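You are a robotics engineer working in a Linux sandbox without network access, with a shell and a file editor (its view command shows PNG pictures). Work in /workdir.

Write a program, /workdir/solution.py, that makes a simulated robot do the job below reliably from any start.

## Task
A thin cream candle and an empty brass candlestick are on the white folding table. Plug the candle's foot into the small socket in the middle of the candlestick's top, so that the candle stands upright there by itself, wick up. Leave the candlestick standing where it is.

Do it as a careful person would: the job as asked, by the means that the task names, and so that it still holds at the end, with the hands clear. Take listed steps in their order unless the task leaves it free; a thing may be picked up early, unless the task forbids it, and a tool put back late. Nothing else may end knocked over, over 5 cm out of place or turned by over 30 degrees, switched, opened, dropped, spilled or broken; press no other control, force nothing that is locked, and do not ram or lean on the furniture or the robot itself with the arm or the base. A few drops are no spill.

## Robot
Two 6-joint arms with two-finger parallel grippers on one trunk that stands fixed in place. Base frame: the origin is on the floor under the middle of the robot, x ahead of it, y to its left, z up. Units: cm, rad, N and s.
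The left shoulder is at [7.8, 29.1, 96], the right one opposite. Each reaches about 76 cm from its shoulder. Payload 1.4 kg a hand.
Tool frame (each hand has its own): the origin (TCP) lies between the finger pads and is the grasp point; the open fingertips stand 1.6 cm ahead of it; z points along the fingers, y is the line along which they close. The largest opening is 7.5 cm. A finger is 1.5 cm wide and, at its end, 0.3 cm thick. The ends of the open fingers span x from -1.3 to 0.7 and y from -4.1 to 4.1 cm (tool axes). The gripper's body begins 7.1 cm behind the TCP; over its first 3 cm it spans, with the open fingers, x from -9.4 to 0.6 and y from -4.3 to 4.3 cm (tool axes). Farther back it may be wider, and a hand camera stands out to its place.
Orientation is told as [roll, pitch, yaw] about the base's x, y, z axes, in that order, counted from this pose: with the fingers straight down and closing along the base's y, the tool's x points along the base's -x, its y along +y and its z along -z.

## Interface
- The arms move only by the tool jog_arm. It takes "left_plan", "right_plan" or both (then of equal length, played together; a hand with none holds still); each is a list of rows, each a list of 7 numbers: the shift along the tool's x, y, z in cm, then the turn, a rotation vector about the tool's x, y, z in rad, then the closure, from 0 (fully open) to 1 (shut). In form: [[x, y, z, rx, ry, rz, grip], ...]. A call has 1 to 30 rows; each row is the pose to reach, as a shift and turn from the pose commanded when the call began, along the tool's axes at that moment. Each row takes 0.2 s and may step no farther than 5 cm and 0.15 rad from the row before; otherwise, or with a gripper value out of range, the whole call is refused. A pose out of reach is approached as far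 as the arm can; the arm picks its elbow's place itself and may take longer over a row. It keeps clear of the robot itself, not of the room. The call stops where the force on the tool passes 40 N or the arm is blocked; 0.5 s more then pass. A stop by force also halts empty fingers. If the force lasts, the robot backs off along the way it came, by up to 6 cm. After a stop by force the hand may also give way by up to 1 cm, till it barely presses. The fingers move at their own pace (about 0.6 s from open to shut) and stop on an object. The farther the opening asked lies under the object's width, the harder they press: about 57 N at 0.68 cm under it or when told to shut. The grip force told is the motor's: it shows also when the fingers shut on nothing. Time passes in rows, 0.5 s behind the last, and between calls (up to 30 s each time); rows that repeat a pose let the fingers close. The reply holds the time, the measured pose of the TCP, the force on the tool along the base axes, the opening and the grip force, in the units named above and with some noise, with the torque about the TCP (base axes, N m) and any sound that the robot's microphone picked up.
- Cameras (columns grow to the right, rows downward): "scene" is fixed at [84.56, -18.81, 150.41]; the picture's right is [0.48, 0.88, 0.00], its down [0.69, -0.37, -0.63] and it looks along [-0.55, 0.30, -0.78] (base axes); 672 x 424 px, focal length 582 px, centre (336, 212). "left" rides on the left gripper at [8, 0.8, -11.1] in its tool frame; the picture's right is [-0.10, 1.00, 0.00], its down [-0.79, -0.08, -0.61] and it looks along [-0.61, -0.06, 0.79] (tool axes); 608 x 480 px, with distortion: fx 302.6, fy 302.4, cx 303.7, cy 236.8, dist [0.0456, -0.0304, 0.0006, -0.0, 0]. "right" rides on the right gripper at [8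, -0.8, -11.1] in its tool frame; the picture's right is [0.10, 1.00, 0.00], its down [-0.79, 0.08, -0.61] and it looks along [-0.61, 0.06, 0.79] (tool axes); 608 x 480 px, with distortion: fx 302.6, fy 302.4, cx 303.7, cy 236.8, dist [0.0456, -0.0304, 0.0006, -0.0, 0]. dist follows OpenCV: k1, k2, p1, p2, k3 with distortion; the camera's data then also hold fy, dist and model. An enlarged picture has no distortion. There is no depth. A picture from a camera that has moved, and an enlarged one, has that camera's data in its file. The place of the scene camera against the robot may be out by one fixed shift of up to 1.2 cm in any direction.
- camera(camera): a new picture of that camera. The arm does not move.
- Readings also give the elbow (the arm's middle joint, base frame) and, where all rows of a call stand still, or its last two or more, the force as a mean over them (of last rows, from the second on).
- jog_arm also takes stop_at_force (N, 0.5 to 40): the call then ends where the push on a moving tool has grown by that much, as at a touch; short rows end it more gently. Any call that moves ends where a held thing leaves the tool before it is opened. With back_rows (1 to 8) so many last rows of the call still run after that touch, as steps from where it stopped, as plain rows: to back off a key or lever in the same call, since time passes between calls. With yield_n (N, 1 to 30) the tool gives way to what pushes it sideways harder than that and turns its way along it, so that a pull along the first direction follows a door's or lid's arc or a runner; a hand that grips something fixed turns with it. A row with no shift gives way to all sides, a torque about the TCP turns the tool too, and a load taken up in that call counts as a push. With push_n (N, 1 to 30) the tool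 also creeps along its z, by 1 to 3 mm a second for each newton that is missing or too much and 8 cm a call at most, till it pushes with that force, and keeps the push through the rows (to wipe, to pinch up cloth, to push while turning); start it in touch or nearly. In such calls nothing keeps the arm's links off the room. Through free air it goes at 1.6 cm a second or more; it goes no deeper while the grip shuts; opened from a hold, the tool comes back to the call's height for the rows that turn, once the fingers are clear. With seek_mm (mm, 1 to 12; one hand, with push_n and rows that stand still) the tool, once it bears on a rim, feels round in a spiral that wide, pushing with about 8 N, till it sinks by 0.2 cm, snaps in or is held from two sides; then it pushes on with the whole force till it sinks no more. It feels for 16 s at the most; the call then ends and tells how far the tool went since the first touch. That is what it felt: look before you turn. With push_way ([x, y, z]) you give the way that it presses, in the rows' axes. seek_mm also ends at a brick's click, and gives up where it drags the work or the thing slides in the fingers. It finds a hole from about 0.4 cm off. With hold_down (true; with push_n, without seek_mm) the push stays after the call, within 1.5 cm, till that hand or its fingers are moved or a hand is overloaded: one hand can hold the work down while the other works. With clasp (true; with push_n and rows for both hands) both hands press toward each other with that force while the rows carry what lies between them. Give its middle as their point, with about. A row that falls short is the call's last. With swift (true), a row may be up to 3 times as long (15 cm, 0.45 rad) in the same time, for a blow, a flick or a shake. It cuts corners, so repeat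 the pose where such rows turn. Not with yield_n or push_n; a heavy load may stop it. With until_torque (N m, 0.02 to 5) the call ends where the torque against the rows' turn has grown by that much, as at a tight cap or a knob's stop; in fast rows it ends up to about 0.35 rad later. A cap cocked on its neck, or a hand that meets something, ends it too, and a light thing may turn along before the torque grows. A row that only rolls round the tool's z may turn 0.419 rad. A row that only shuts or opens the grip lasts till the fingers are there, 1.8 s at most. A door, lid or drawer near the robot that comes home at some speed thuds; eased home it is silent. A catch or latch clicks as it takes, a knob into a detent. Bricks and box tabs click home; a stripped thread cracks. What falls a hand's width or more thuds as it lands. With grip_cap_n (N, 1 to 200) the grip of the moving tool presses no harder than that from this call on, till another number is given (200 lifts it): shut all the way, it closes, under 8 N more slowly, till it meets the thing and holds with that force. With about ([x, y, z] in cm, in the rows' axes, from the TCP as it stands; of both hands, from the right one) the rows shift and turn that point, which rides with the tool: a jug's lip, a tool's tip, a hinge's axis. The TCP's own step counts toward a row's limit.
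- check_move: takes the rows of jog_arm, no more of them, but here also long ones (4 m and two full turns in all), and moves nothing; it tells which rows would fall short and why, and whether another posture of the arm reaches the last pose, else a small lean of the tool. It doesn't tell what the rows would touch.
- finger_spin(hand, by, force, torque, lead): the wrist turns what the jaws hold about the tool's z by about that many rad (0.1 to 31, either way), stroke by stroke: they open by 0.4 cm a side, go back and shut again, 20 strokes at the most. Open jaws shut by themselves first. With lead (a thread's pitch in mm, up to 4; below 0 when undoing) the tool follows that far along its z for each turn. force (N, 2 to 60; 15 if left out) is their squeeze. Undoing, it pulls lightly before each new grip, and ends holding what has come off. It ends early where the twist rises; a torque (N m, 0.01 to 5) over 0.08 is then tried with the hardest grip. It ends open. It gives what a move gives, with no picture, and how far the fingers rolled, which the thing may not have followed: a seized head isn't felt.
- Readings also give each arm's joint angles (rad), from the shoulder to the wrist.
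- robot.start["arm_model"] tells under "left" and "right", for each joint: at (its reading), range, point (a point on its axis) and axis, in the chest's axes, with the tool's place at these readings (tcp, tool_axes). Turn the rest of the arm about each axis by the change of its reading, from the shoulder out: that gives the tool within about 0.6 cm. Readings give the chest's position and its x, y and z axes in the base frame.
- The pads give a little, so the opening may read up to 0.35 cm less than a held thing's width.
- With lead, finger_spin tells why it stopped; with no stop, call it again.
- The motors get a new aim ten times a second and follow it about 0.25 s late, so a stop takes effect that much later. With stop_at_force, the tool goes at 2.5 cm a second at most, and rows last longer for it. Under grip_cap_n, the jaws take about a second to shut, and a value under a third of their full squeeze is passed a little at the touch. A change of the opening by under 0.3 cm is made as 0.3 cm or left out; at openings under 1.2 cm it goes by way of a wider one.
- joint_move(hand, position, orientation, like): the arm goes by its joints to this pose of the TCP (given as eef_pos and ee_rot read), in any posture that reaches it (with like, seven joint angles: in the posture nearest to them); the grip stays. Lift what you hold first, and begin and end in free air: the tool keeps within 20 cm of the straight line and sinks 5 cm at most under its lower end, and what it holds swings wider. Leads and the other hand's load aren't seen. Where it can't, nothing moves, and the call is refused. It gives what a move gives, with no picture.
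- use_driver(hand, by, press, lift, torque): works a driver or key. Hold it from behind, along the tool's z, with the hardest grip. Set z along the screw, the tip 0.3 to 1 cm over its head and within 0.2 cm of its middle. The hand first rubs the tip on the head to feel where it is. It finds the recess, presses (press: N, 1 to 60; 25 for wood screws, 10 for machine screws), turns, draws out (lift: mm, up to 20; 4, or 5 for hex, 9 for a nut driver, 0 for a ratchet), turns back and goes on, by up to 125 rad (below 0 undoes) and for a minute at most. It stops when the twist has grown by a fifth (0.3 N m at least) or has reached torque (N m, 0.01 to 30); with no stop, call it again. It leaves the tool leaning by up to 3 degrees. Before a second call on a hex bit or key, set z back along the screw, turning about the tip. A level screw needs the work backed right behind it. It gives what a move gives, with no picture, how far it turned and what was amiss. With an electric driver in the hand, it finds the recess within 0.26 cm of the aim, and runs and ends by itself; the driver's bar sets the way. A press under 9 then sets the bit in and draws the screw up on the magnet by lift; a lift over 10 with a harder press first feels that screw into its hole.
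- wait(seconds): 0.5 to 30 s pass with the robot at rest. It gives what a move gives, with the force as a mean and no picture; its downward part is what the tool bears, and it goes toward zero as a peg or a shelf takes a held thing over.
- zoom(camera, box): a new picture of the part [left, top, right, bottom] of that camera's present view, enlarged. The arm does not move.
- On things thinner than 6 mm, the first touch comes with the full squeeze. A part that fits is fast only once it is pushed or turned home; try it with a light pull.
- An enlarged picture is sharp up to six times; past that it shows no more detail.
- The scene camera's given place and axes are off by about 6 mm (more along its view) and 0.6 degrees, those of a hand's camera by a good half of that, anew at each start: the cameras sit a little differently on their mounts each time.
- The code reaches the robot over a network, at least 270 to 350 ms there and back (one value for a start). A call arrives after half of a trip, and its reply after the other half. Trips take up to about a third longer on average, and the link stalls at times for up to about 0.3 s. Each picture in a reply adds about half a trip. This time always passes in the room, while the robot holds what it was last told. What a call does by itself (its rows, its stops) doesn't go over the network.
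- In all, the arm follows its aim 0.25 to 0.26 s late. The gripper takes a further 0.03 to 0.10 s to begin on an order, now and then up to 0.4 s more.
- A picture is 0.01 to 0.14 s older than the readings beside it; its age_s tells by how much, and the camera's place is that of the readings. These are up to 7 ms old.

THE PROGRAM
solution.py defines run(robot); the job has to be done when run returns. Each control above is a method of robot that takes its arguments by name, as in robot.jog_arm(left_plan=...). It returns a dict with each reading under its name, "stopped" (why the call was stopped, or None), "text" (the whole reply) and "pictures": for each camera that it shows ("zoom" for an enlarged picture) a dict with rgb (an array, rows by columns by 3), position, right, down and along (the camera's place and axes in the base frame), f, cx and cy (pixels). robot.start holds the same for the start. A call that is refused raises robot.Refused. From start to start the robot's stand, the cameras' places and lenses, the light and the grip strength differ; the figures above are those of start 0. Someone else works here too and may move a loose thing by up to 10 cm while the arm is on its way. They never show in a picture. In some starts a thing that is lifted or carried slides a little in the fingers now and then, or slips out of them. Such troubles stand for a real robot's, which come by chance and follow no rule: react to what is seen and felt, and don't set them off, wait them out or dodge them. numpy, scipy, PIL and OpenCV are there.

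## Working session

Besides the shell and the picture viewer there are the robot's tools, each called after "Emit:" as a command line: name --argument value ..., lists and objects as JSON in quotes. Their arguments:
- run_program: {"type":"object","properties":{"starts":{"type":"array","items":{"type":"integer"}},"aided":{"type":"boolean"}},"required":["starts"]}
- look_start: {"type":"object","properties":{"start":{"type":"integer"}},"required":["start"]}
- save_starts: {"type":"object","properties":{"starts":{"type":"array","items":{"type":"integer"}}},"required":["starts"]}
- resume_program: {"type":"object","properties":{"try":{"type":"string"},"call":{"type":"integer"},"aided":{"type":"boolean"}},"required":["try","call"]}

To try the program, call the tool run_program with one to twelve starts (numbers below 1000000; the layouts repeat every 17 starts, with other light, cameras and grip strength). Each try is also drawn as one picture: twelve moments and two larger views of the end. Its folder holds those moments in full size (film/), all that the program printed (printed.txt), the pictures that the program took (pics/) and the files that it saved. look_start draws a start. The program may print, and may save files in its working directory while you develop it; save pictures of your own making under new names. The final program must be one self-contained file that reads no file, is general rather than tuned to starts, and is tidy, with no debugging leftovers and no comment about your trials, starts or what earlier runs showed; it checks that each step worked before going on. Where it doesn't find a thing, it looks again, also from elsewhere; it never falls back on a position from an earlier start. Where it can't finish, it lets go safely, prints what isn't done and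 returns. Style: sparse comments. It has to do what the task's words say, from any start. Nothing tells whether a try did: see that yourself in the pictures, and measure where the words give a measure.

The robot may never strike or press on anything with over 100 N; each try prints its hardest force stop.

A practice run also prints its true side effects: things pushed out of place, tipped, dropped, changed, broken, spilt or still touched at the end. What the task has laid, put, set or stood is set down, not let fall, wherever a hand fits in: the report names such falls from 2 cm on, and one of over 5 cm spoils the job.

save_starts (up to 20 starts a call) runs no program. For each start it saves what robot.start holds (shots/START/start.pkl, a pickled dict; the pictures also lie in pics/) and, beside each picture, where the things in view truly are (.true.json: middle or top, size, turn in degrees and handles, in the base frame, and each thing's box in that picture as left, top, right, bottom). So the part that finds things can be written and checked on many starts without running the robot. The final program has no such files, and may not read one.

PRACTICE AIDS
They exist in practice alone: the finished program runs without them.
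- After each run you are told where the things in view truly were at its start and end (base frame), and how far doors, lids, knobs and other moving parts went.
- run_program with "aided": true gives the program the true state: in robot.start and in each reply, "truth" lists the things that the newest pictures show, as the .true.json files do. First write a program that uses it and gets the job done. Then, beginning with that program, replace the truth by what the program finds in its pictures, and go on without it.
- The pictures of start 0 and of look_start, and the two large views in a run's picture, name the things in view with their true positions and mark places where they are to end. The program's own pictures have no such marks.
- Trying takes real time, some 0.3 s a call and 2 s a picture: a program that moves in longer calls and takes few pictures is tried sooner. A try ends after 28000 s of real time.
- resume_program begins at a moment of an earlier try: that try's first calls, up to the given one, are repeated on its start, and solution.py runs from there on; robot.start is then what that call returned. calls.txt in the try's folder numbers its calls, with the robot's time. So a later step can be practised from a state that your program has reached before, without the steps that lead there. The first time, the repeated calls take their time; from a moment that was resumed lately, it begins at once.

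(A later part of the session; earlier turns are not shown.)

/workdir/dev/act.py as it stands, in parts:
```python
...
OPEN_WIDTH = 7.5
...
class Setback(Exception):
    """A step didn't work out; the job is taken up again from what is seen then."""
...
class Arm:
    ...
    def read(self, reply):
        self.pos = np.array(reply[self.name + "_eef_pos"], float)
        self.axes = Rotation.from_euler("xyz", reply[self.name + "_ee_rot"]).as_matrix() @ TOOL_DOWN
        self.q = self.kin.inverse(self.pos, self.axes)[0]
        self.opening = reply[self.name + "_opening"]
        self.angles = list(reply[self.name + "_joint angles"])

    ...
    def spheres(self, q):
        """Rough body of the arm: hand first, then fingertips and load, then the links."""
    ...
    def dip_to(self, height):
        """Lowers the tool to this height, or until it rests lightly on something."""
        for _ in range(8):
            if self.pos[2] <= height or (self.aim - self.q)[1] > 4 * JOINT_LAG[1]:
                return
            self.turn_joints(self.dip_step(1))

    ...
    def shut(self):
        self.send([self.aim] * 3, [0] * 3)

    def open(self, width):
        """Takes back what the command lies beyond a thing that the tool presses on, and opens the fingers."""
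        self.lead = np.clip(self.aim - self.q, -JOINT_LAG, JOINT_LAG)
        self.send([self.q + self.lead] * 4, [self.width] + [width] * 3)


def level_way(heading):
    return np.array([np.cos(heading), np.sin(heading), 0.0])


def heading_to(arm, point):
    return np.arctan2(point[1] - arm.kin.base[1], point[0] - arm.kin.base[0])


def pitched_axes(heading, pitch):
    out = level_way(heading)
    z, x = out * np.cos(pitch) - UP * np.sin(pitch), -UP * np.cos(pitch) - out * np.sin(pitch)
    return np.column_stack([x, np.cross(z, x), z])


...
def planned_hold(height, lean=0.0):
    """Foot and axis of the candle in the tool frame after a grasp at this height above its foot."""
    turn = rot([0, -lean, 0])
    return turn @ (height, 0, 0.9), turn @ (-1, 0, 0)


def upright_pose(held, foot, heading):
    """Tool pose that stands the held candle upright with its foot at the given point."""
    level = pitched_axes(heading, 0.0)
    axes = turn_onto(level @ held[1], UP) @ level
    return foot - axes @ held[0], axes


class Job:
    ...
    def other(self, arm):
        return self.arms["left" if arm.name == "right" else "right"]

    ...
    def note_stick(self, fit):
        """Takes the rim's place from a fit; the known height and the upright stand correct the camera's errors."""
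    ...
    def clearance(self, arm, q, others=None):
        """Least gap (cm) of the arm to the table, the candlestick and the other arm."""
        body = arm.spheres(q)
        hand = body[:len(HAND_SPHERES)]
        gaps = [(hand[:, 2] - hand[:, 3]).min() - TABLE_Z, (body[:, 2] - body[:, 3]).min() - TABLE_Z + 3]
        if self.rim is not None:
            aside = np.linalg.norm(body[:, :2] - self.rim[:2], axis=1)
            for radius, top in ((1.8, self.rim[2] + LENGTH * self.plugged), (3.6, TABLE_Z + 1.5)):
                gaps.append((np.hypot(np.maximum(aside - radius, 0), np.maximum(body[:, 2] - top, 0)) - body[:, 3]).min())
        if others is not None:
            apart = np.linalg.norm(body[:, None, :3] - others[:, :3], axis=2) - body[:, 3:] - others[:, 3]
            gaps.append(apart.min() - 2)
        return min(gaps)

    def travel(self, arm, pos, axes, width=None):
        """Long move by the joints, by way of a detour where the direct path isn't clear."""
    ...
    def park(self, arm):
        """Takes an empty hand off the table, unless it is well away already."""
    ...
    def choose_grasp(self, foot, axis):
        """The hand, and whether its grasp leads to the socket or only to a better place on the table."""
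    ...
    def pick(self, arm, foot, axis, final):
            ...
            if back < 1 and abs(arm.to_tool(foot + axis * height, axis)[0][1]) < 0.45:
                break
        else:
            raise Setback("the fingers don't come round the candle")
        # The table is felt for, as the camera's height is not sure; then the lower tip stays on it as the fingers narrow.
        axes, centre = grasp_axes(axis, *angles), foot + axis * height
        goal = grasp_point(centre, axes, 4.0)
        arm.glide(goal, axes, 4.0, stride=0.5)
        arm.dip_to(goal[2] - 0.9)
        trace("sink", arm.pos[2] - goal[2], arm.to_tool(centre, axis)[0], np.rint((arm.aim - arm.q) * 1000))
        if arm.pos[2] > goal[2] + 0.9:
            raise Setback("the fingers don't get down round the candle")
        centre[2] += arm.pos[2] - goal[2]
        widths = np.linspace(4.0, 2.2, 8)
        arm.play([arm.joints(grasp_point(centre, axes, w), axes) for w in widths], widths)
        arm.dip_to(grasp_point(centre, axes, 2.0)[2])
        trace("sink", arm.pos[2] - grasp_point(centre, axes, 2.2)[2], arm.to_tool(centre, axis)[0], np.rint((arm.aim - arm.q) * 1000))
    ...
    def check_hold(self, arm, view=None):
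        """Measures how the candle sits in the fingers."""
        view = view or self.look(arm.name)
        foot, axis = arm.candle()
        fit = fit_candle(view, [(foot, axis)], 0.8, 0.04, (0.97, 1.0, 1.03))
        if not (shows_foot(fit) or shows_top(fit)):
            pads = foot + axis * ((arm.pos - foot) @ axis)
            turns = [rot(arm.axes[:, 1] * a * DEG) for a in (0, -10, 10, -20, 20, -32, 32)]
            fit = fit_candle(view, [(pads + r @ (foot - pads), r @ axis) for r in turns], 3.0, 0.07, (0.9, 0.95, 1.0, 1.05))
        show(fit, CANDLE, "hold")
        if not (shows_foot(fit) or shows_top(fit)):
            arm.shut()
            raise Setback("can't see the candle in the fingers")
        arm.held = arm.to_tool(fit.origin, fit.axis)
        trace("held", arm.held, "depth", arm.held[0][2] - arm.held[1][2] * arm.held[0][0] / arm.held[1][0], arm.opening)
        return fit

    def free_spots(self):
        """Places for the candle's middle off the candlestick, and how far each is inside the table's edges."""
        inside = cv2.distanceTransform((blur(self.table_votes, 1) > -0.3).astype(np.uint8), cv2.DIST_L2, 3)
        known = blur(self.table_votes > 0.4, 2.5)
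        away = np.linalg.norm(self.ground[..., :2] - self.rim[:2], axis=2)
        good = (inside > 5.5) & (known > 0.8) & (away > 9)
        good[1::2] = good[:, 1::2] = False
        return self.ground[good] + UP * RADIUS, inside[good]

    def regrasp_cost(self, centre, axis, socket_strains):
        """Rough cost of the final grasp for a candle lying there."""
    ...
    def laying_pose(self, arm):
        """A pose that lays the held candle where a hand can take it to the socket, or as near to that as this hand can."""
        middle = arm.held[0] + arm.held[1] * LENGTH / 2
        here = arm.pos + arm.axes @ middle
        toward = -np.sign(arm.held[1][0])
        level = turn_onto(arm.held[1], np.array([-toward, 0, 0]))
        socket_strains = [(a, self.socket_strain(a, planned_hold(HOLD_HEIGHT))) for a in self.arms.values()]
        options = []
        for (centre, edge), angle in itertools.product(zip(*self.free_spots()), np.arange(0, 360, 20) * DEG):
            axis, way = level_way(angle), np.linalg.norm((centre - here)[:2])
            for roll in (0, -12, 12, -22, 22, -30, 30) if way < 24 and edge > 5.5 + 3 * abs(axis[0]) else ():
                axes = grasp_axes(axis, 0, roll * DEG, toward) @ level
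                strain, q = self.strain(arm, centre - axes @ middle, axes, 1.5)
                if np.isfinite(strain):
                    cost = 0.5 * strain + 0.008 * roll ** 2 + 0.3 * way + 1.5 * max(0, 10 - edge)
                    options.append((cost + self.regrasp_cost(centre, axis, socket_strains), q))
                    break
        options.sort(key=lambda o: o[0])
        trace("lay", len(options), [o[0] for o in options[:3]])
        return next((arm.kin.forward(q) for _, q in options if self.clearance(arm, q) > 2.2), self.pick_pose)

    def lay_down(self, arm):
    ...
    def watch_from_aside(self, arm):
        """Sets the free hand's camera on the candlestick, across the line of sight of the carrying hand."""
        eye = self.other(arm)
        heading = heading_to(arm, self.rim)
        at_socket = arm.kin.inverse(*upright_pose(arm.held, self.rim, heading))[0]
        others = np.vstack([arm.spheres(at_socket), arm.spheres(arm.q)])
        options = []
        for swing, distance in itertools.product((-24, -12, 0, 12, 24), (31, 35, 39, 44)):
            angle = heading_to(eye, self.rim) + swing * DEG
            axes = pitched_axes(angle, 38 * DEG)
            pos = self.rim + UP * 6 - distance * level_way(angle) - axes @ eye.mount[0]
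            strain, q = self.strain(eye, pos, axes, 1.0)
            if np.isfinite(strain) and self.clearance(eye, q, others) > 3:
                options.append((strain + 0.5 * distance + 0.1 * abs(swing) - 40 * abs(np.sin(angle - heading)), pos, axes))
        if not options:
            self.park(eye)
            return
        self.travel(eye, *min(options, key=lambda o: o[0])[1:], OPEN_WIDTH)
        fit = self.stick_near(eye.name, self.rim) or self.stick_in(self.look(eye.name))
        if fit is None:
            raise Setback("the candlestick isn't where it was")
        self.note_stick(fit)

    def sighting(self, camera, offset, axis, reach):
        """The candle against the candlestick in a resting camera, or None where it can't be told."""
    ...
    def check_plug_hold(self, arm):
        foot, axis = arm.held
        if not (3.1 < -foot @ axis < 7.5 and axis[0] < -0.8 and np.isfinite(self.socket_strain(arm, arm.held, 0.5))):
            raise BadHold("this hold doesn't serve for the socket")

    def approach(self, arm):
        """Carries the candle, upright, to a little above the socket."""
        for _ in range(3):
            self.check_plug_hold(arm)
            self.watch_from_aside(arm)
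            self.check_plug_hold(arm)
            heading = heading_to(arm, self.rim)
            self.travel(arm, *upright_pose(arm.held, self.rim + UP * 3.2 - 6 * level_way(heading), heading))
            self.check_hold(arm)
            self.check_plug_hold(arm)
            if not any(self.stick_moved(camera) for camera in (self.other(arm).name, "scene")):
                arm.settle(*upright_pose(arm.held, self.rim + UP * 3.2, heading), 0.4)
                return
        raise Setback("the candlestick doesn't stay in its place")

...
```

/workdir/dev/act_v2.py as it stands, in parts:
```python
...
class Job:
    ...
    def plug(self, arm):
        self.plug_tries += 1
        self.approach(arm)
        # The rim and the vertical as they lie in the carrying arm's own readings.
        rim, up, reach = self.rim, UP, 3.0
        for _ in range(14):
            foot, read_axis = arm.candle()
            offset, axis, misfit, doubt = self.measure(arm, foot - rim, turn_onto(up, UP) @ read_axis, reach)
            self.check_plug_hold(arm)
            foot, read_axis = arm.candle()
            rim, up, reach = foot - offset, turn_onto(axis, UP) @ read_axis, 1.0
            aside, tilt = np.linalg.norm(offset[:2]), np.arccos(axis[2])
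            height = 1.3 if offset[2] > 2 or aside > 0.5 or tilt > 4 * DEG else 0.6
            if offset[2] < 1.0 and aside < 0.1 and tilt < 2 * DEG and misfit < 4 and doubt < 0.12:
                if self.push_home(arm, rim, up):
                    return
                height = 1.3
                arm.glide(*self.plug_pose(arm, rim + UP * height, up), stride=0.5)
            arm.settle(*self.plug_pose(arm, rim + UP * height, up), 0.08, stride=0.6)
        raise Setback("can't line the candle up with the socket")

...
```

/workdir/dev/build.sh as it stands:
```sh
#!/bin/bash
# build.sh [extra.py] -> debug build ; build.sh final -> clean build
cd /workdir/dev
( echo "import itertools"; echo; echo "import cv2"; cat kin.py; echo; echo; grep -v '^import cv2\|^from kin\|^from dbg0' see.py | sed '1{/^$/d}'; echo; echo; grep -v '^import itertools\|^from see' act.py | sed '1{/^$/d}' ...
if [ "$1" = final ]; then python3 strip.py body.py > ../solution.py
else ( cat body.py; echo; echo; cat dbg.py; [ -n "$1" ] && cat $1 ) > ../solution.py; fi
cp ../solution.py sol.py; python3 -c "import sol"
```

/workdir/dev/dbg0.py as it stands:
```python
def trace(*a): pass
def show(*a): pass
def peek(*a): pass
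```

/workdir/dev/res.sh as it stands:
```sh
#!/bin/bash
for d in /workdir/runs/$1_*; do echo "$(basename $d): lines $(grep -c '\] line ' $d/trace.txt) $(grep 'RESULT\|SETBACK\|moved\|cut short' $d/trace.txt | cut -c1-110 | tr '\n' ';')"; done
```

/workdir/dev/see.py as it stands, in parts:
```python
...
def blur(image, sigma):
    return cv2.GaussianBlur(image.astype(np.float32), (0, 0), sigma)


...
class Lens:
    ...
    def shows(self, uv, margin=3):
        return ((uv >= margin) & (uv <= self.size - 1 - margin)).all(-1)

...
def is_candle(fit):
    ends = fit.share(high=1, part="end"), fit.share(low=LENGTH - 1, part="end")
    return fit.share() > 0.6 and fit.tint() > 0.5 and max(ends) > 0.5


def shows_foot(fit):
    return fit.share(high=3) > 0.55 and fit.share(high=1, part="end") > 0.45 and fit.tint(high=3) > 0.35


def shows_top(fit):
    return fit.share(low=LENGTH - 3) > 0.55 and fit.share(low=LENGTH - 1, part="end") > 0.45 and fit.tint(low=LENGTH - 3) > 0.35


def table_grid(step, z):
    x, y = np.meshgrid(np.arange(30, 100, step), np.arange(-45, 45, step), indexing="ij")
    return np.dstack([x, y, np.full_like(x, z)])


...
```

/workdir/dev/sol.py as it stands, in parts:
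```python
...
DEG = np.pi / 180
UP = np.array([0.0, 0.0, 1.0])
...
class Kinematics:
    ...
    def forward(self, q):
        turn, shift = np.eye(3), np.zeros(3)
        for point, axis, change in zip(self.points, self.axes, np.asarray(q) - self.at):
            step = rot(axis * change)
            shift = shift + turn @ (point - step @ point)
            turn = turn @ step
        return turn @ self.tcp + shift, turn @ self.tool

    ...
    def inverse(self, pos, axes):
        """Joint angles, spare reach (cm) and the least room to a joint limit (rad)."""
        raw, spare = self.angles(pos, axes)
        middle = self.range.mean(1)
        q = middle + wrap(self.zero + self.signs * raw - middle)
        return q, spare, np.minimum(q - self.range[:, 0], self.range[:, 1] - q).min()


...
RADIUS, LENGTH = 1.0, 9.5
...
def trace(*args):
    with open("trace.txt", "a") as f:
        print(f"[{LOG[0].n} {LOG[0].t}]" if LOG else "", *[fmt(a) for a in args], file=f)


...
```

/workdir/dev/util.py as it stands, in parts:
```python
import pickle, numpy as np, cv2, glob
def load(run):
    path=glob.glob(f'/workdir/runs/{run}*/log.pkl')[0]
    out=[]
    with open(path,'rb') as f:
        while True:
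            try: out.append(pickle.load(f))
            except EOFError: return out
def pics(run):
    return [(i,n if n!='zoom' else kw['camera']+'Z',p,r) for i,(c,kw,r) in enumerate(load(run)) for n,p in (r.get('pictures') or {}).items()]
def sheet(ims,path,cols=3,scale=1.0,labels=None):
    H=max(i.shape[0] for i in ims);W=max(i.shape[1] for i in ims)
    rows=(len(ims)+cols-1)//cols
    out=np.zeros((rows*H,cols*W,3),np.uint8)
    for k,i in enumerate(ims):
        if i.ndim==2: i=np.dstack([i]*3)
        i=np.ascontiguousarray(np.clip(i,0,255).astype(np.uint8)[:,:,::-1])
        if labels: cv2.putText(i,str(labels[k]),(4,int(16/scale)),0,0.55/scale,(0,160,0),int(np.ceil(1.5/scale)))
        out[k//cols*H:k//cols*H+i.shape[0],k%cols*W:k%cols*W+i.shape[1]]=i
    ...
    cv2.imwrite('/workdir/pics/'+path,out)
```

View /workdir/runs/021_start21/film.png

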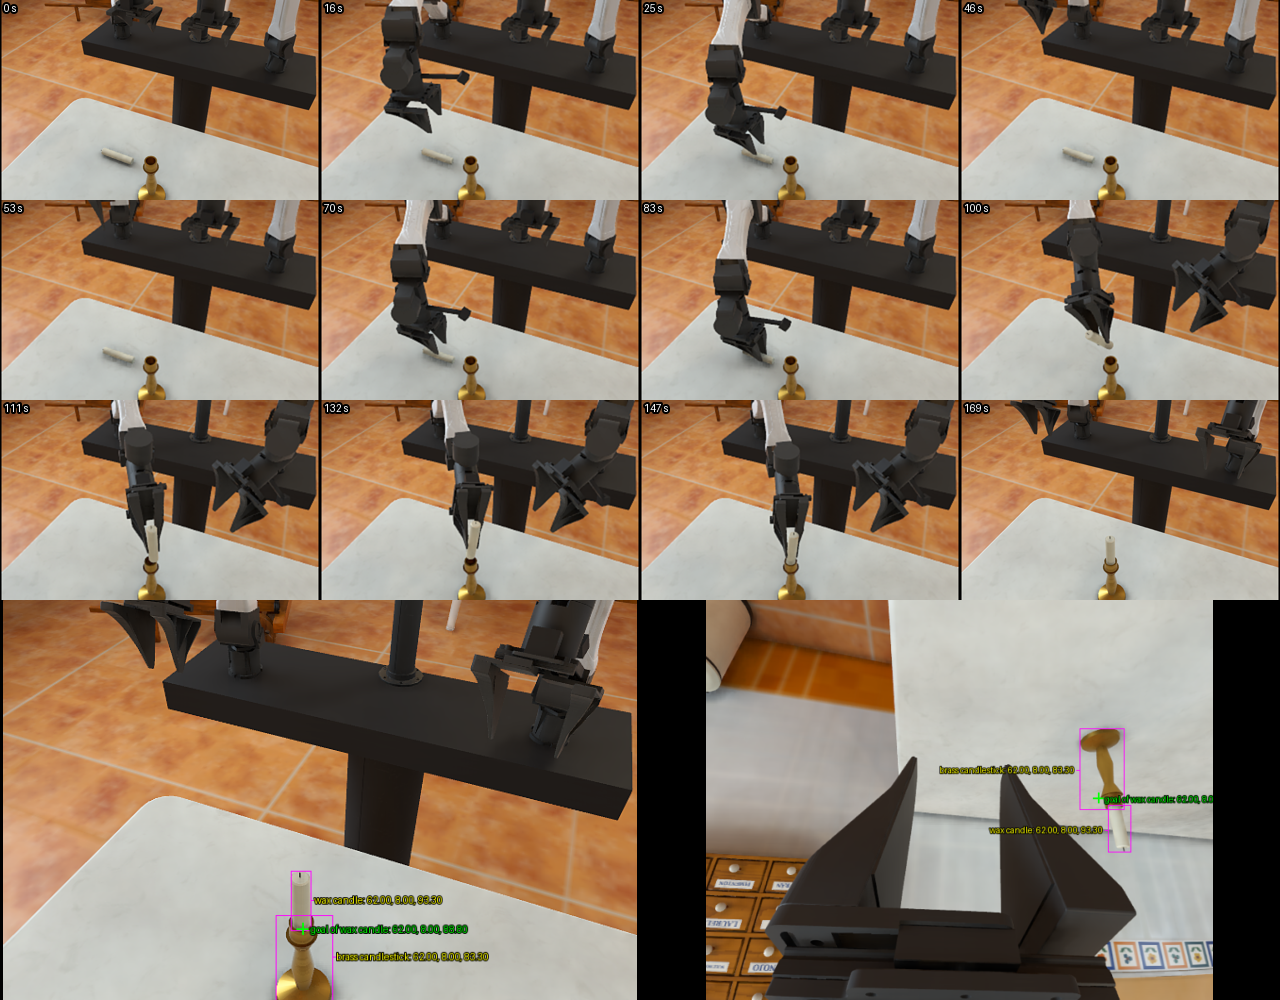

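```bash
cd /workdir/dev; cp act.py act_v3.py; python3 - <<'E'
s=open('act.py').read()
def rep(a,b):
    global s
    assert s.count(a)==1,(s.count(a),a)
    s=s.replace(a,b)
rep("gaps.append(apart.min() - 2)","gaps.append(apart.min() - 4.5)")
rep("arm.dip_to(goal[2] - 0.9)","arm.dip_to(goal[2] - 2.4)")
rep("""        for _ in range(8):
            if self.pos[2] <= height or""","""        for _ in range(14):
            if self.pos[2] <= height or""")
rep("""        inside = cv2.distanceTransform((blur(self.table_votes, 1) > -0.3).astype(np.uint8), cv2.DIST_L2, 3)
""","""        floor = blur(self.table_votes, 1) < -0.3
        x, y, _ = np.moveaxis(self.ground, 2, 0)
        # The robot hides part of the front edge, so the edge is carried on straight from where it shows.
        before_table = (floor & (abs(y) < 25) & (x < self.rim[0])).sum(1) > 8
        floor |= x <= x[before_table, 0].max(initial=0)
        inside = cv2.distanceTransform((~floor).astype(np.uint8), cv2.DIST_L2, 3)
""")
rep("""                strain, q = self.strain(arm, centre - axes @ middle, axes, 1.5)
                if np.isfinite(strain):
                    cost = 0.5 * strain + 0.008 * roll ** 2 + 0.3 * way + 1.5 * max(0, 10 - edge)
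                    options.append((cost + self.regrasp_cost(centre, axis, socket_strains), q))
                    break
        options.sort(key=lambda o: o[0])
        trace("lay", len(options), [o[0] for o in options[:3]])
        return next((arm.kin.forward(q) for _, q in options if self.clearance(arm, q) > 2.2), self.pick_pose)
""","""                strain = self.strain(arm, centre - axes @ middle, axes, 1.5)[0]
                if np.isfinite(strain):
                    cost = 0.5 * strain + 0.008 * roll ** 2 + 0.3 * way + 1.5 * max(0, 11 - edge)
                    options.append((cost + self.regrasp_cost(centre, axis, socket_strains), centre - axes @ middle, axes))
                    break
        for cost, pos, axes in sorted(options, key=lambda o: o[0]):
            if self.clearance(arm, arm.kin.inverse(pos + UP * 2, axes)[0]) > 2.5:
                trace("lay", len(options), cost, pos + axes @ middle, axes @ arm.held[1])
                return pos, axes
        return self.pick_pose
""")
rep("""        if not (shows_foot(fit) or shows_top(fit)):
            pads""","""        if not shows_candle(fit):
            pads""")
rep("""        if not (shows_foot(fit) or shows_top(fit)):
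            arm.shut()""","""        if not shows_candle(fit):
            arm.shut()""")
rep('''across the line of sight of the carrying hand."""''','''across the carrier's line of sight; false if the way isn't free."""''')
rep("""        others = np.vstack([arm.spheres(at_socket), arm.spheres(arm.q)])
""","")
rep("self.clearance(eye, q, others) > 3:","self.clearance(eye, q, arm.spheres(at_socket)) > 3:")
rep("""np.sin(angle - heading)), pos, axes))
        if not options:
            self.park(eye)
            return
        self.travel(eye, *min(options, key=lambda o: o[0])[1:], OPEN_WIDTH)
""","""np.sin(angle - heading)), q))
        q = min(options, key=lambda o: o[0])[1] if options else None
        trace("watch", len(options), q is not None and self.clearance(eye, q, arm.spheres(arm.q)))
        if q is None or self.clearance(eye, q, arm.spheres(arm.q)) < 2.5:
            self.park(eye)
            return False
        self.travel(eye, *eye.kin.forward(q), OPEN_WIDTH)
""")
rep("""            raise Setback("the candlestick isn't where it was")
        self.note_stick(fit)
""","""            raise Setback("the candlestick isn't where it was")
        self.note_stick(fit)
        return True
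""")
rep("""            self.watch_from_aside(arm)
            self.check_plug_hold(arm)
            heading = heading_to(arm, self.rim)
            self.travel(arm, *upright_pose(arm.held, self.rim + UP * 3.2 - 6 * level_way(heading), heading))
            self.check_hold(arm)
""","""            watched = self.watch_from_aside(arm)
            self.check_plug_hold(arm)
            heading = heading_to(arm, self.rim)
            self.travel(arm, *upright_pose(arm.held, self.rim + UP * 3.2 - 6 * level_way(heading), heading))
            if not watched:
                self.watch_from_aside(arm)
            self.check_hold(arm)
""")
open('act.py','w').write(s)
s=open('see.py').read()
rep("""def table_grid(""","""def shows_candle(fit):
    return is_candle(fit) or shows_foot(fit) or shows_top(fit)


def table_grid(""")
open('see.py','w').write(s)
E
cat > t_watch.py <<'E'
import sys, pickle, time
from act import *
from util import *
class R: pass
r=R(); r.start=load('021_start23')[0][2]
job=Job(r)
for name in ('right','left'):
  arm=job.arms[name]; eye=job.other(arm); arm.held=planned_hold(4.3,0.1)
  for rim in [(62,8),(67,8),(72,8),(67,13),(54,8),(62,-1),(62,17),(67,22),(72,-1),(77,14)]:
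    job.rim=np.array([*rim,90.7])
    heading=heading_to(arm,job.rim)
    at,spare,_=arm.kin.inverse(*upright_pose(arm.held,job.rim,heading))
    stage=arm.kin.inverse(*upright_pose(arm.held,job.rim+UP*3.2-6*level_way(heading),heading))[0]
    options=[]
    for swing, distance in itertools.product((-24, -12, 0, 12, 24), (31, 35, 39, 44)):
        angle = heading_to(eye, job.rim) + swing * DEG
        axes = pitched_axes(angle, 38 * DEG)
        pos = job.rim + UP * 6 - distance * level_way(angle) - axes @ eye.mount[0]
        strain, q = job.strain(eye, pos, axes, 1.0)
        c=job.clearance(eye, q, arm.spheres(at))
        if np.isfinite(strain) and c > 3:
            options.append((round(strain + 0.5 * distance + 0.1 * abs(swing) - 40 * abs(np.sin(angle - heading)),1), swing,distance,round(np.degrees(angle-heading)),round(c,1),round(job.clearance(eye,q,arm.spheres(stage)),1)))
    print(name,rim,round(spare,1),len(options),[tuple(map(float,o)) for o in sorted(options)[:1]])
  arm.held=None
E
python3 t_watch.py
```

```text
right (62, 8) 9.9 14 [(-21.4, -24.0, 31.0, -80.0, 5.2, 7.1)]
right (67, 8) 5.8 12 [(-20.9, -24.0, 31.0, -76.0, 4.5, 6.5)]
right (72, 8) 1.5 11 [(-20.2, -24.0, 31.0, -72.0, 4.0, 5.8)]
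right (67, 13) 3.0 12 [(-20.7, -24.0, 31.0, -75.0, 4.4, 6.3)]
right (54, 8) 16.3 16 [(-22.0, -24.0, 31.0, -87.0, 6.5, 8.1)]
right (62, -1) 14.5 14 [(-21.5, -24.0, 31.0, -80.0, 5.3, 7.2)]
right (62, 17) 4.5 12 [(-21.1, -24.0, 31.0, -77.0, 4.8, 6.7)]
right (67, 22) -2.5 11 [(-20.1, -24.0, 31.0, -72.0, 4.4, 5.7)]
right (72, -1) 5.6 11 [(-20.3, -24.0, 31.0, -73.0, 4.0, 6.0)]
right (77, 14) -5.8 10 [(-19.3, -24.0, 31.0, -68.0, 4.9, 4.9)]
left (62, 8) 17.3 14 [(-21.4, 24.0, 31.0, 80.0, 5.2, 7.1)]
left (67, 8) 12.7 12 [(-20.9, 24.0, 31.0, 76.0, 4.6, 6.5)]
left (72, 8) 8.0 11 [(-20.2, 24.0, 31.0, 72.0, 4.0, 5.9)]
left (67, 13) 14.2 12 [(-20.7, 24.0, 31.0, 75.0, 4.4, 6.4)]
left (54, 8) 24.6 16 [(-22.0, 24.0, 31.0, 87.0, 6.5, 8.1)]
left (62, -1) 13.5 14 [(-21.5, 24.0, 31.0, 80.0, 5.4, 7.2)]
left (62, 17) 20.0 12 [(-21.1, 24.0, 31.0, 77.0, 4.8, 6.7)]
left (67, 22) 16.0 10 [(-17.1, 24.0, 35.0, 72.0, 7.6, 9.1)]
left (72, -1) 4.7 11 [(-20.3, 24.0, 31.0, 73.0, 4.1, 6.0)]
left (77, 14) 4.9 9 [(-14.4, 12.0, 35.0, 56.0, 5.3, 5.2)]
```

```bash
cd /workdir/dev; cat > t_cov.py <<'E'
import sys, pickle, time
from act import *
from util import *
from multiprocessing import Pool
class R: pass
r=R(); r.start=load('021_start23')[0][2]
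job=Job(r)
def one(a):
    rim,c,ang=a
    job.rim=np.array([*rim,90.7]); axis=level_way(ang*DEG); foot=np.array([*c,77.])-axis*LENGTH/2
    seg=foot+axis*np.clip((job.rim-foot)@axis,0,LENGTH)
    if np.linalg.norm((seg-job.rim)[:2])<4.6: return '. '
    try:
        arm,final=job.choose_grasp(foot,axis)
        return (arm.name[0].upper() if final else arm.name[0])+' '
    except DeadEnd: return 'X '
for rim in [(72,8),(67,13),(62,8)]:
  rows={}
  for ang in (-90,-60,-120,0):
    xs=range(-9,10,3); ys=range(9,-10,-3)
    jobs=[(rim,(rim[0]-7+dx,rim[1]-13.8+dy),ang) for dx in xs for dy in ys]
    with Pool() as p: res=p.map(one,jobs)
    for i,dx in enumerate(xs): rows.setdefault(dx,[]).append(''.join(res[i*7:i*7+7]))
  print(rim)
  for dx,v in rows.items(): print(f'{dx:3d}',' | '.join(v))
E
nproc; time python3 t_cov.py
```

```text
2
(72, 8)
 -9 L L R R R R R  | L R R R R R R  | L L L L L r r  | L L R R R R R 
 -6 L L R R R R R  | L R R R R R R  | L L L L r r r  | l l r R R R R 
 -3 L L R R R R R  | l R R R R R R  | L L r r r r r  | l l r r r r r 
  0 l l r R R R R  | l l l R R R R  | r r r r r r r  | l l r r r r r 
  3 . l r r r r R  | l l l r r r R  | . . r r r r r  | l l r r r r r 
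  6 . . X r r r r  | . X X X r r r  | . . r r r r r  | X X X X r r r 
  9 . . X X X X X  | . . X X X X X  | . X X X r r r  | X X X X X X X 
(67, 13)
 -9 L L L R R R R  | L L L R R R R  | L L L L L L L  | L L L R R R R 
 -6 L L L R R R R  | L L R R R R R  | L L L L L L L  | L L L R R R R 
 -3 L L L R R R R  | L L R R R R R  | L L L L L L r  | L L L R R R R 
  0 L L L R R R R  | L L R R R R R  | L L L L L r r  | l l l r r r R 
  3 . L L R R R R  | l l l R R R R  | . . L r r r r  | l l l r r r r 
  6 . . l r r R R  | . l l l r R R  | . . r r r r r  | X r l r r r r 
  9 . . X r r r r  | . . l l X r r  | . l X r r r r  | X X X r r r r 
(62, 8)
 -9 L L L R R R R  | L R R R R R R  | L L L L L L L  | L R R R R R R 
 -6 L L R R R R R  | L R R R R R R  | L L L L L L L  | L R R R R R R 
 -3 L R R R R R R  | R R R R R R R  | L L L L L L r  | R R R R R R R 
  0 L R R R R R R  | R R R R R R R  | L L L L L r r  | R R R R R R R 
  3 . R R R R R R  | r R R R R R R  | . . L L r r r  | l r R R R R R 
  6 . . R R R R R  | . R R R R R R  | . . r r r r r  | r r r r r r r 
  9 . . R R R R R  | . . R R R R R  | . r r r r r r  | X r r r r r r 
real	0m50.209s
user	1m32.433s
sys	0m0.462s
```

```bash
cd /workdir/dev; ./build.sh
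```

```text
(no output)
```

Emit:
run_program --starts '[21,23,27,33,34,35,36,37,38,40,44,46]'

```text
start 21: the program ran to its end; ended at 117 s after 81 calls; force stops 0; side effects: none; picture: runs/022_start21/film.png
truly, at the start (base frame, cm): wax candle middle [55.0, -5.8, 77.0], turned 0.0 degrees; brass candlestick middle [62.0, 8.0, 83.3], turned 0.0 degrees
truly, at the end (base frame, cm): wax candle middle [62.0, 8.0, 93.3], turned 152.0 degrees; brass candlestick middle [62.0, 8.0, 83.3], turned 0.0 degrees
Done: the candle stands in the candlestick.

start 23: the program ran to its end; ended at 155 s after 99 calls; force stops 0; side effects: none; picture: runs/022_start23/film.png
truly, at the start (base frame, cm): wax candle middle [65.0, -5.8, 77.0], turned 0.0 degrees; brass candlestick middle [72.0, 8.0, 83.3], turned 0.0 degrees
truly, at the end (base frame, cm): wax candle middle [71.9, 8.1, 93.3], turned 53.0 degrees; brass candlestick middle [71.9, 8.1, 83.3], turned 0.0 degrees
Trying again: this hold doesn't serve for the socket
Done: the candle stands in the candlestick.

start 27: the program ran to its end; ended at 172 s after 116 calls; force stops 0; side effects: none; picture: runs/022_start27/film.png
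truly, at the start (base frame, cm): wax candle middle [65.0, -5.8, 77.0], turned 0.0 degrees; brass candlestick middle [72.0, 8.0, 83.3], turned 0.0 degrees
truly, at the end (base frame, cm): wax candle middle [72.0, 8.0, 93.3], turned 75.0 degrees; brass candlestick middle [72.0, 8.0, 83.3], turned 0.0 degrees
Done: the candle stands in the candlestick.

start 33: the program ran to its end; ended at 109 s after 72 calls; force stops 0; side effects: none; picture: runs/022_start33/film.png
truly, at the start (base frame, cm): wax candle middle [60.0, -0.8, 77.0], turned 0.0 degrees; brass candlestick middle [67.0, 13.0, 83.3], turned 0.0 degrees
truly, at the end (base frame, cm): wax candle middle [67.0, 13.0, 93.3], turned 92.0 degrees; brass candlestick middle [67.0, 13.0, 83.3], turned 0.0 degrees
Done: the candle stands in the candlestick.

start 34: the program ran to its end; ended at 96 s after 66 calls; force stops 0; side effects: none; picture: runs/022_start34/film.png
truly, at the start (base frame, cm): wax candle middle [55.0, -5.8, 77.0], turned 0.0 degrees; brass candlestick middle [62.0, 8.0, 83.3], turned 0.0 degrees
truly, at the end (base frame, cm): wax candle middle [62.0, 8.0, 93.3], turned 118.0 degrees; brass candlestick middle [62.0, 8.0, 83.3], turned 0.0 degrees
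Done: the candle stands in the candlestick.

start 35: the program ran to its end; ended at 114 s after 85 calls; force stops 0; side effects: none; picture: runs/022_start35/film.png
truly, at the start (base frame, cm): wax candle middle [60.0, -5.8, 77.0], turned 0.0 degrees; brass candlestick middle [67.0, 8.0, 83.3], turned 0.0 degrees
truly, at the end (base frame, cm): wax candle middle [67.0, 8.0, 93.3], turned 85.0 degrees; brass candlestick middle [67.0, 8.0, 83.3], turned 0.0 degrees
Done: the candle stands in the candlestick.

start 36: the program ran to its end; ended at 167 s after 107 calls; force stops 0; side effects: none; picture: runs/022_start36/film.png
truly, at the start (base frame, cm): wax candle middle [65.0, -5.8, 77.0], turned 0.0 degrees; brass candlestick middle [72.0, 8.0, 83.3], turned 0.0 degrees
truly, at the end (base frame, cm): wax candle middle [72.0, 8.0, 93.3], turned 100.0 degrees; brass candlestick middle [72.0, 8.0, 83.3], turned 0.0 degrees
Done: the candle stands in the candlestick.

start 37: the program ran to its end; ended at 118 s after 84 calls; force stops 0; side effects: none; picture: runs/022_start37/film.png
truly, at the start (base frame, cm): wax candle middle [60.0, -0.8, 77.0], turned 0.0 degrees; brass candlestick middle [67.0, 13.0, 83.3], turned 0.0 degrees
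truly, at the end (base frame, cm): wax candle middle [67.0, 13.0, 93.3], turned 91.0 degrees; brass candlestick middle [67.0, 13.0, 83.3], turned 0.0 degrees
Done: the candle stands in the candlestick.

start 38: the program ran to its end; ended at 45 s after 44 calls; force stops 0; side effects: none; picture: runs/022_start38/film.png
truly, at the start (base frame, cm): wax candle middle [55.0, -5.8, 77.0], turned 0.0 degrees; brass candlestick middle [62.0, 8.0, 83.3], turned 0.0 degrees
truly, at the end (base frame, cm): wax candle middle [55.0, -5.8, 77.0], turned 0.0 degrees; brass candlestick middle [62.0, 8.0, 83.3], turned 0.0 degrees
Trying again: no clear way for the right arm
Trying again: no clear way for the right arm
Trying again: no clear way for the right arm
Trying again: no clear way for the right arm
Trying again: no clear way for the right arm
Trying again: no clear way for the right arm
Trying again: no clear way for the right arm
Trying again: no clear way for the right arm
Trying again: no clear way for the right arm
Trying again: no clear way for the right arm
Trying again: no clear way for the right arm
Trying again: no clear way for the right arm
Not done, the candle isn't plugged into the candlestick: no clear way for the right arm

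start 40: the program ran to its end; ended at 176 s after 117 calls; force stops 0; side effects: none; picture: runs/022_start40/film.png
truly, at the start (base frame, cm): wax candle middle [65.0, -5.8, 77.0], turned 0.0 degrees; brass candlestick middle [72.0, 8.0, 83.3], turned 0.0 degrees
truly, at the end (base frame, cm): wax candle middle [72.0, 8.0, 93.3], turned 80.0 degrees; brass candlestick middle [72.0, 8.0, 83.3], turned 0.0 degrees
Done: the candle stands in the candlestick.

start 44: the program ran to its end; ended at 124 s after 92 calls; force stops 0; side effects: none; picture: runs/022_start44/film.png
truly, at the start (base frame, cm): wax candle middle [65.0, -5.8, 77.0], turned 0.0 degrees; brass candlestick middle [72.0, 8.0, 83.3], turned 0.0 degrees
truly, at the end (base frame, cm): wax candle middle [72.0, 8.0, 93.3], turned 78.0 degrees; brass candlestick middle [72.0, 8.0, 83.3], turned 0.0 degrees
Done: the candle stands in the candlestick.

start 46: the program ran to its end; ended at 193 s after 122 calls; force stops 0; side effects: none; picture: runs/022_start46/film.png
truly, at the start (base frame, cm): wax candle middle [65.0, -5.8, 77.0], turned 0.0 degrees; brass candlestick middle [72.0, 8.0, 83.3], turned 0.0 degrees
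truly, at the end (base frame, cm): wax candle middle [71.9, 8.1, 93.3], turned 10.0 degrees; brass candlestick middle [71.9, 8.1, 83.3], turned 0.0 degrees
Trying again: the candle slipped out of the fingers
Done: the candle stands in the candlestick.
```

```bash
cd /workdir/runs; grep -v 'sighting' 022_start38/trace.txt | cut -c1-170 | head -20; echo; grep -v '      fit\|sighting' 022_start46/trace.txt | cut -c1-170 | head -60; cd ../dev; ./res.sh 022
```

```text
[2 0.0]       fit find stick scene s0.52 t0.86 cup0.85 [61.74  9.62 91.92] [-0.28 -0.46 57.29]
[3 0.0]       fit find candle scene s1.00 t0.97 low1.00 top1.00 e1.0/1.0 [54.92 -8.81 78.32] [-0.38 57.29  0.15]
[3 0.0] survey [61.35 10.04 90.7 ] ([54.44  0.9  77.  ] [ 0.01 -1.   -0.  ] True)
[3 0.0] grasp True right 8.68
[3 0.0] travel right [53.86 -4.48 85.8 ] -2.13 1 (3.00 3.00)
[3 0.0] SETBACK no clear way for the right arm
[5 0.0]       fit find stick scene s0.53 t0.86 cup0.85 [61.76  9.61 91.93] [-0.28 -0.5  57.29]
[6 0.0]       fit find candle scene s1.00 t0.97 low1.00 top1.00 e1.0/1.0 [54.93 -8.81 78.34] [-0.47 57.29 -0.01]
[6 0.0] survey [61.35 10.03 90.7 ] ([54.44  0.91 77.  ] [ 0.01 -1.    0.  ] True)
[6 0.0] grasp True right 8.61
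[6 0.0] travel right [53.87 -4.48 85.8 ] -2.12 1 (3.00 3.00)
[6 0.0] SETBACK no clear way for the right arm
[8 0.0]       fit find stick scene s0.47 t0.86 cup0.85 [61.74  9.63 91.91] [-0.31 -0.48 57.29]
[9 0.0]       fit find stick scene s0.52 t0.86 cup0.85 [61.8   9.57 92.  ] [-0.21 -0.49 57.29]
[10 0.0]       fit find candle scene s0.99 t0.97 low0.95 top1.00 e1.0/1.0 [54.91 -8.81 78.31] [-0.32 57.29  0.25]
[10 0.0] survey [61.37 10.01 90.7 ] ([54.45  0.9  77.  ] [ 0.01 -1.   -0.  ] True)
[10 0.0] grasp True right 8.73
[10 0.0] travel right [53.86 -4.48 85.8 ] -2.13 1 (3.00 3.00)
[10 0.0] SETBACK no clear way for the right arm
[12 0.0]       fit find stick scene s0.49 t0.86 cup0.85 [61.75  9.62 91.92] [-0.29 -0.47 57.29]

[3 0.0] survey [72.75  8.53 90.7 ] ([65.87 -1.32 77.  ] [ 0.01 -1.    0.  ] True)
[3 0.0] grasp True right 54.20
[3 0.0] grasp False right 32.38
[3 0.0] travel right [62.05 -8.13 85.72] 6.00 0 (3.00 3.00)
[8 10.0] hover 23.77 (4.75 0.21 0.42 1) [64.98 -0.41 77.99] [ 0.04 -1.   -0.04]
[10 14.2] pick 2.60 [64.83 -0.61 78.01] [ 0.04 -1.   -0.05] [-0.27 -0.56  4.36]
[13 18.3] pick 0.70 [64.77 -0.71 78.01] [ 0.04 -1.   -0.06] [-0.21  0.01  2.5 ]
[21 28.1] sink -0.24 [-0.13 -0.17  1.45] [ 0. 44. 13. -3. 12.  0.]
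[22 30.5] sink 0.03 [ 0.03 -0.06  1.43] [ 6. 45. -4. 12. 20.  6.]
[25 34.4] held ([ 4.48 -0.14  2.55] [-0.97  0.   -0.24]) depth 1.44 1.87
[25 34.4] marks ((0.29 0.03) (False True))
[25 34.4] lay 602 25.67 [54. 11. 77.] [ 0.17 -0.98  0.  ]
[25 34.4] travel right [52.88 10.07 81.84] 2.18 0 (3.00 3.00)
[28 45.3] lower 0.38 0.87
[29 46.9] lower 0.04 0.83
[31 52.6] travel right [ 35.65 -25.44 103.  ] 6.20 0 (3.00 3.00)
[35 57.8] survey [72.75  8.55 90.7 ] ([55.04 15.65 77.  ] [ 0.15 -0.99  0.  ] True)
[35 57.8] grasp True left 10.25
[35 57.8] travel left [54.76 13.57 85.54] 7.39 0 (3.00 3.00)
[39 65.4] hover 10.50 (4.30 -0.26 0.07 1) [55.14 14.41 76.72] [ 0.1  -0.99 -0.  ]
[41 69.9] pick 2.60 [54.85 14.31 76.91] [ 0.1  -0.99 -0.01] [-0.09 -0.67  3.31]
[44 73.8] pick 0.70 [54.78 14.36 76.9 ] [ 0.1  -0.99 -0.01] [-0.07 -0.07  1.31]
[50 81.3] sink 0.17 [0.01 0.12 1.04] [  3.  45.  27. -33. -11.   5.]
[51 83.7] sink 0.04 [-0.03  0.39  0.87] [  3.  53.  15. -38.  -5.  -1.]
[53 87.8] left cut short stopped in row 8 (left hand): the held thing left the tool; the commanded pose is now the measured one ()
[53 87.8] SETBACK the candle slipped out of the fingers
[55 92.7] travel left [ 35.65  25.46 103.  ] 10.67 0 (3.00 3.00)
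[59 97.2] survey [72.75  8.53 90.7 ] ([55.15 15.89 77.  ] [ 0.15 -0.99  0.  ] True)
[59 97.2] grasp True left 10.26
[59 97.2] travel left [54.85 13.82 85.54] 7.39 0 (3.00 3.00)
[63 105.0] hover 10.38 (4.30 -0.26 0.07 1) [55.17 14.85 76.67] [ 0.09 -1.   -0.01]
[66 111.0] pick 2.60 [54.88 14.72 76.91] [ 0.09 -1.   -0.02] [-0.07 -0.54  3.17]
[69 114.8] pick 0.70 [54.8  14.68 77.  ] [ 0.09 -1.   -0.01] [-0.14 -0.06  1.24]
[75 122.3] sink 0.19 [ 0.1  -0.12  1.03] [  5.  45.   6. -14.  -7.   2.]
[76 125.1] sink -0.03 [0.06 0.29 0.77] [  4.  44.   9. -24.   2.  -8.]
[79 129.2] held ([ 4.27 -0.13  0.09] [-0.97 -0.01  0.25]) depth 1.21 1.87
[79 129.2] marks ((0.12 0.01) (False True))
[79 129.2] watch 11 2.68
[79 129.2] travel right [61.91 -5.02 96.12] 0.30 0 (3.00 2.38)
[81 134.3] travel left [65.79 12.06 98.01] 0.14 1 (2.83 3.00)
[84 142.0] held ([ 4.29 -0.13  0.01] [-0.97 -0.01  0.26]) depth 1.17 1.87
[88 146.3] held ([ 4.29 -0.13  0.02] [-0.97 -0.01  0.26]) depth 1.16 1.87
[90 146.3] measure [0.79 2.31 1.46] [2.9  0.84] (0.58 0.07)
[91 149.9] line False [0.06 2.59 0.  ] 1.46 9.15
[93 151.9] held ([ 4.29 -0.13  0.02] [-0.97 -0.01  0.26]) depth 1.16 1.87
[95 151.9] measure [0.25 0.12 1.45] [1.57 9.62] (1.02 0.04)
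[96 155.6] line True [0.25 0.34 0.  ] 1.45 0.37
[98 157.1] held ([ 4.28 -0.13  0.01] [-0.97 -0.01  0.26]) depth 1.16 1.87
[100 157.1] measure [-0.03 -0.13  0.91] [2.26 9.56] (0.71 0.09)
[101 160.4] line True [0.08 0.02 0.  ] 0.91 0.52
[104 163.5] landed [-0.09 -0.25 -0.21]
[105 164.7] right [-0.1  -0.19 -0.2 ]
[106 166.0] right [-0.09 -0.16 -0.21]
[107 167.2] right [-0.11  0.05 -0.22]
[108 168.4] right [-0.15  0.08 -0.76]
[109 169.7] right [-0.19  0.08 -1.55]
[110 170.9] right [-0.28  0.09 -1.92]
[111 172.2] push [-0.26  0.1  -2.28]
[112 173.4] push [-0.26  0.06 -2.33]
[113 173.4]    top left [-0.05 -0.11  6.96] (0.09 0.03)
022_start21: lines 3 [75 100.3] RESULT True 2.36;
022_start23: lines 2 [30 43.0] SETBACK this hold doesn't serve for the socket;[92 137.1] RESULT True 2.07;
022_start27: lines 4 [109 153.3] RESULT True 2.12;
022_start33: lines 3 [65 89.4] RESULT True 2.24;
022_start34: lines 3 [59 77.8] RESULT True 2.33;
022_start35: lines 3 [78 96.2] RESULT True 2.42;
022_start36: lines 4 [100 147.5] RESULT True 2.32;
022_start37: lines 5 [78 101.8] RESULT True 2.14;
022_start38: lines 0 [3 0.0] SETBACK no clear way for the right arm;[6 0.0] SETBACK no clear way for the right arm;[10 0.0] SETBACK no clear way for the right arm;[14 0.0] SETBACK no clear way for the right arm;[19 0.0] SETBACK no clear way for the right arm;[22 0.0] SETBACK no clear way for the right arm;[26 0.0] SETBACK no clear way for the right arm;[29 0.0] SETBACK no clear way for the right arm;[33 0.0] SETBACK no clear way for the right arm;[37 0.0] SETBACK no clear way for the right arm;[41 0.0] SETBACK no clear way for the right arm;[44 0.0] SETBACK no clear way for the right arm;
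022_start40: lines 3 [111 158.8] RESULT True 2.28;
022_start44: lines 5 [52 73.0] RESULT out;[85 105.6] RESULT True 2.02;
022_start46: lines 3 [53 87.8] left cut short stopped in row 8 (left hand): the held thing left the tool; the commanded pose is now;[53 87.8] SETBACK the candle slipped out of the fingers;[115 173.4] RESULT True 2.26;
```

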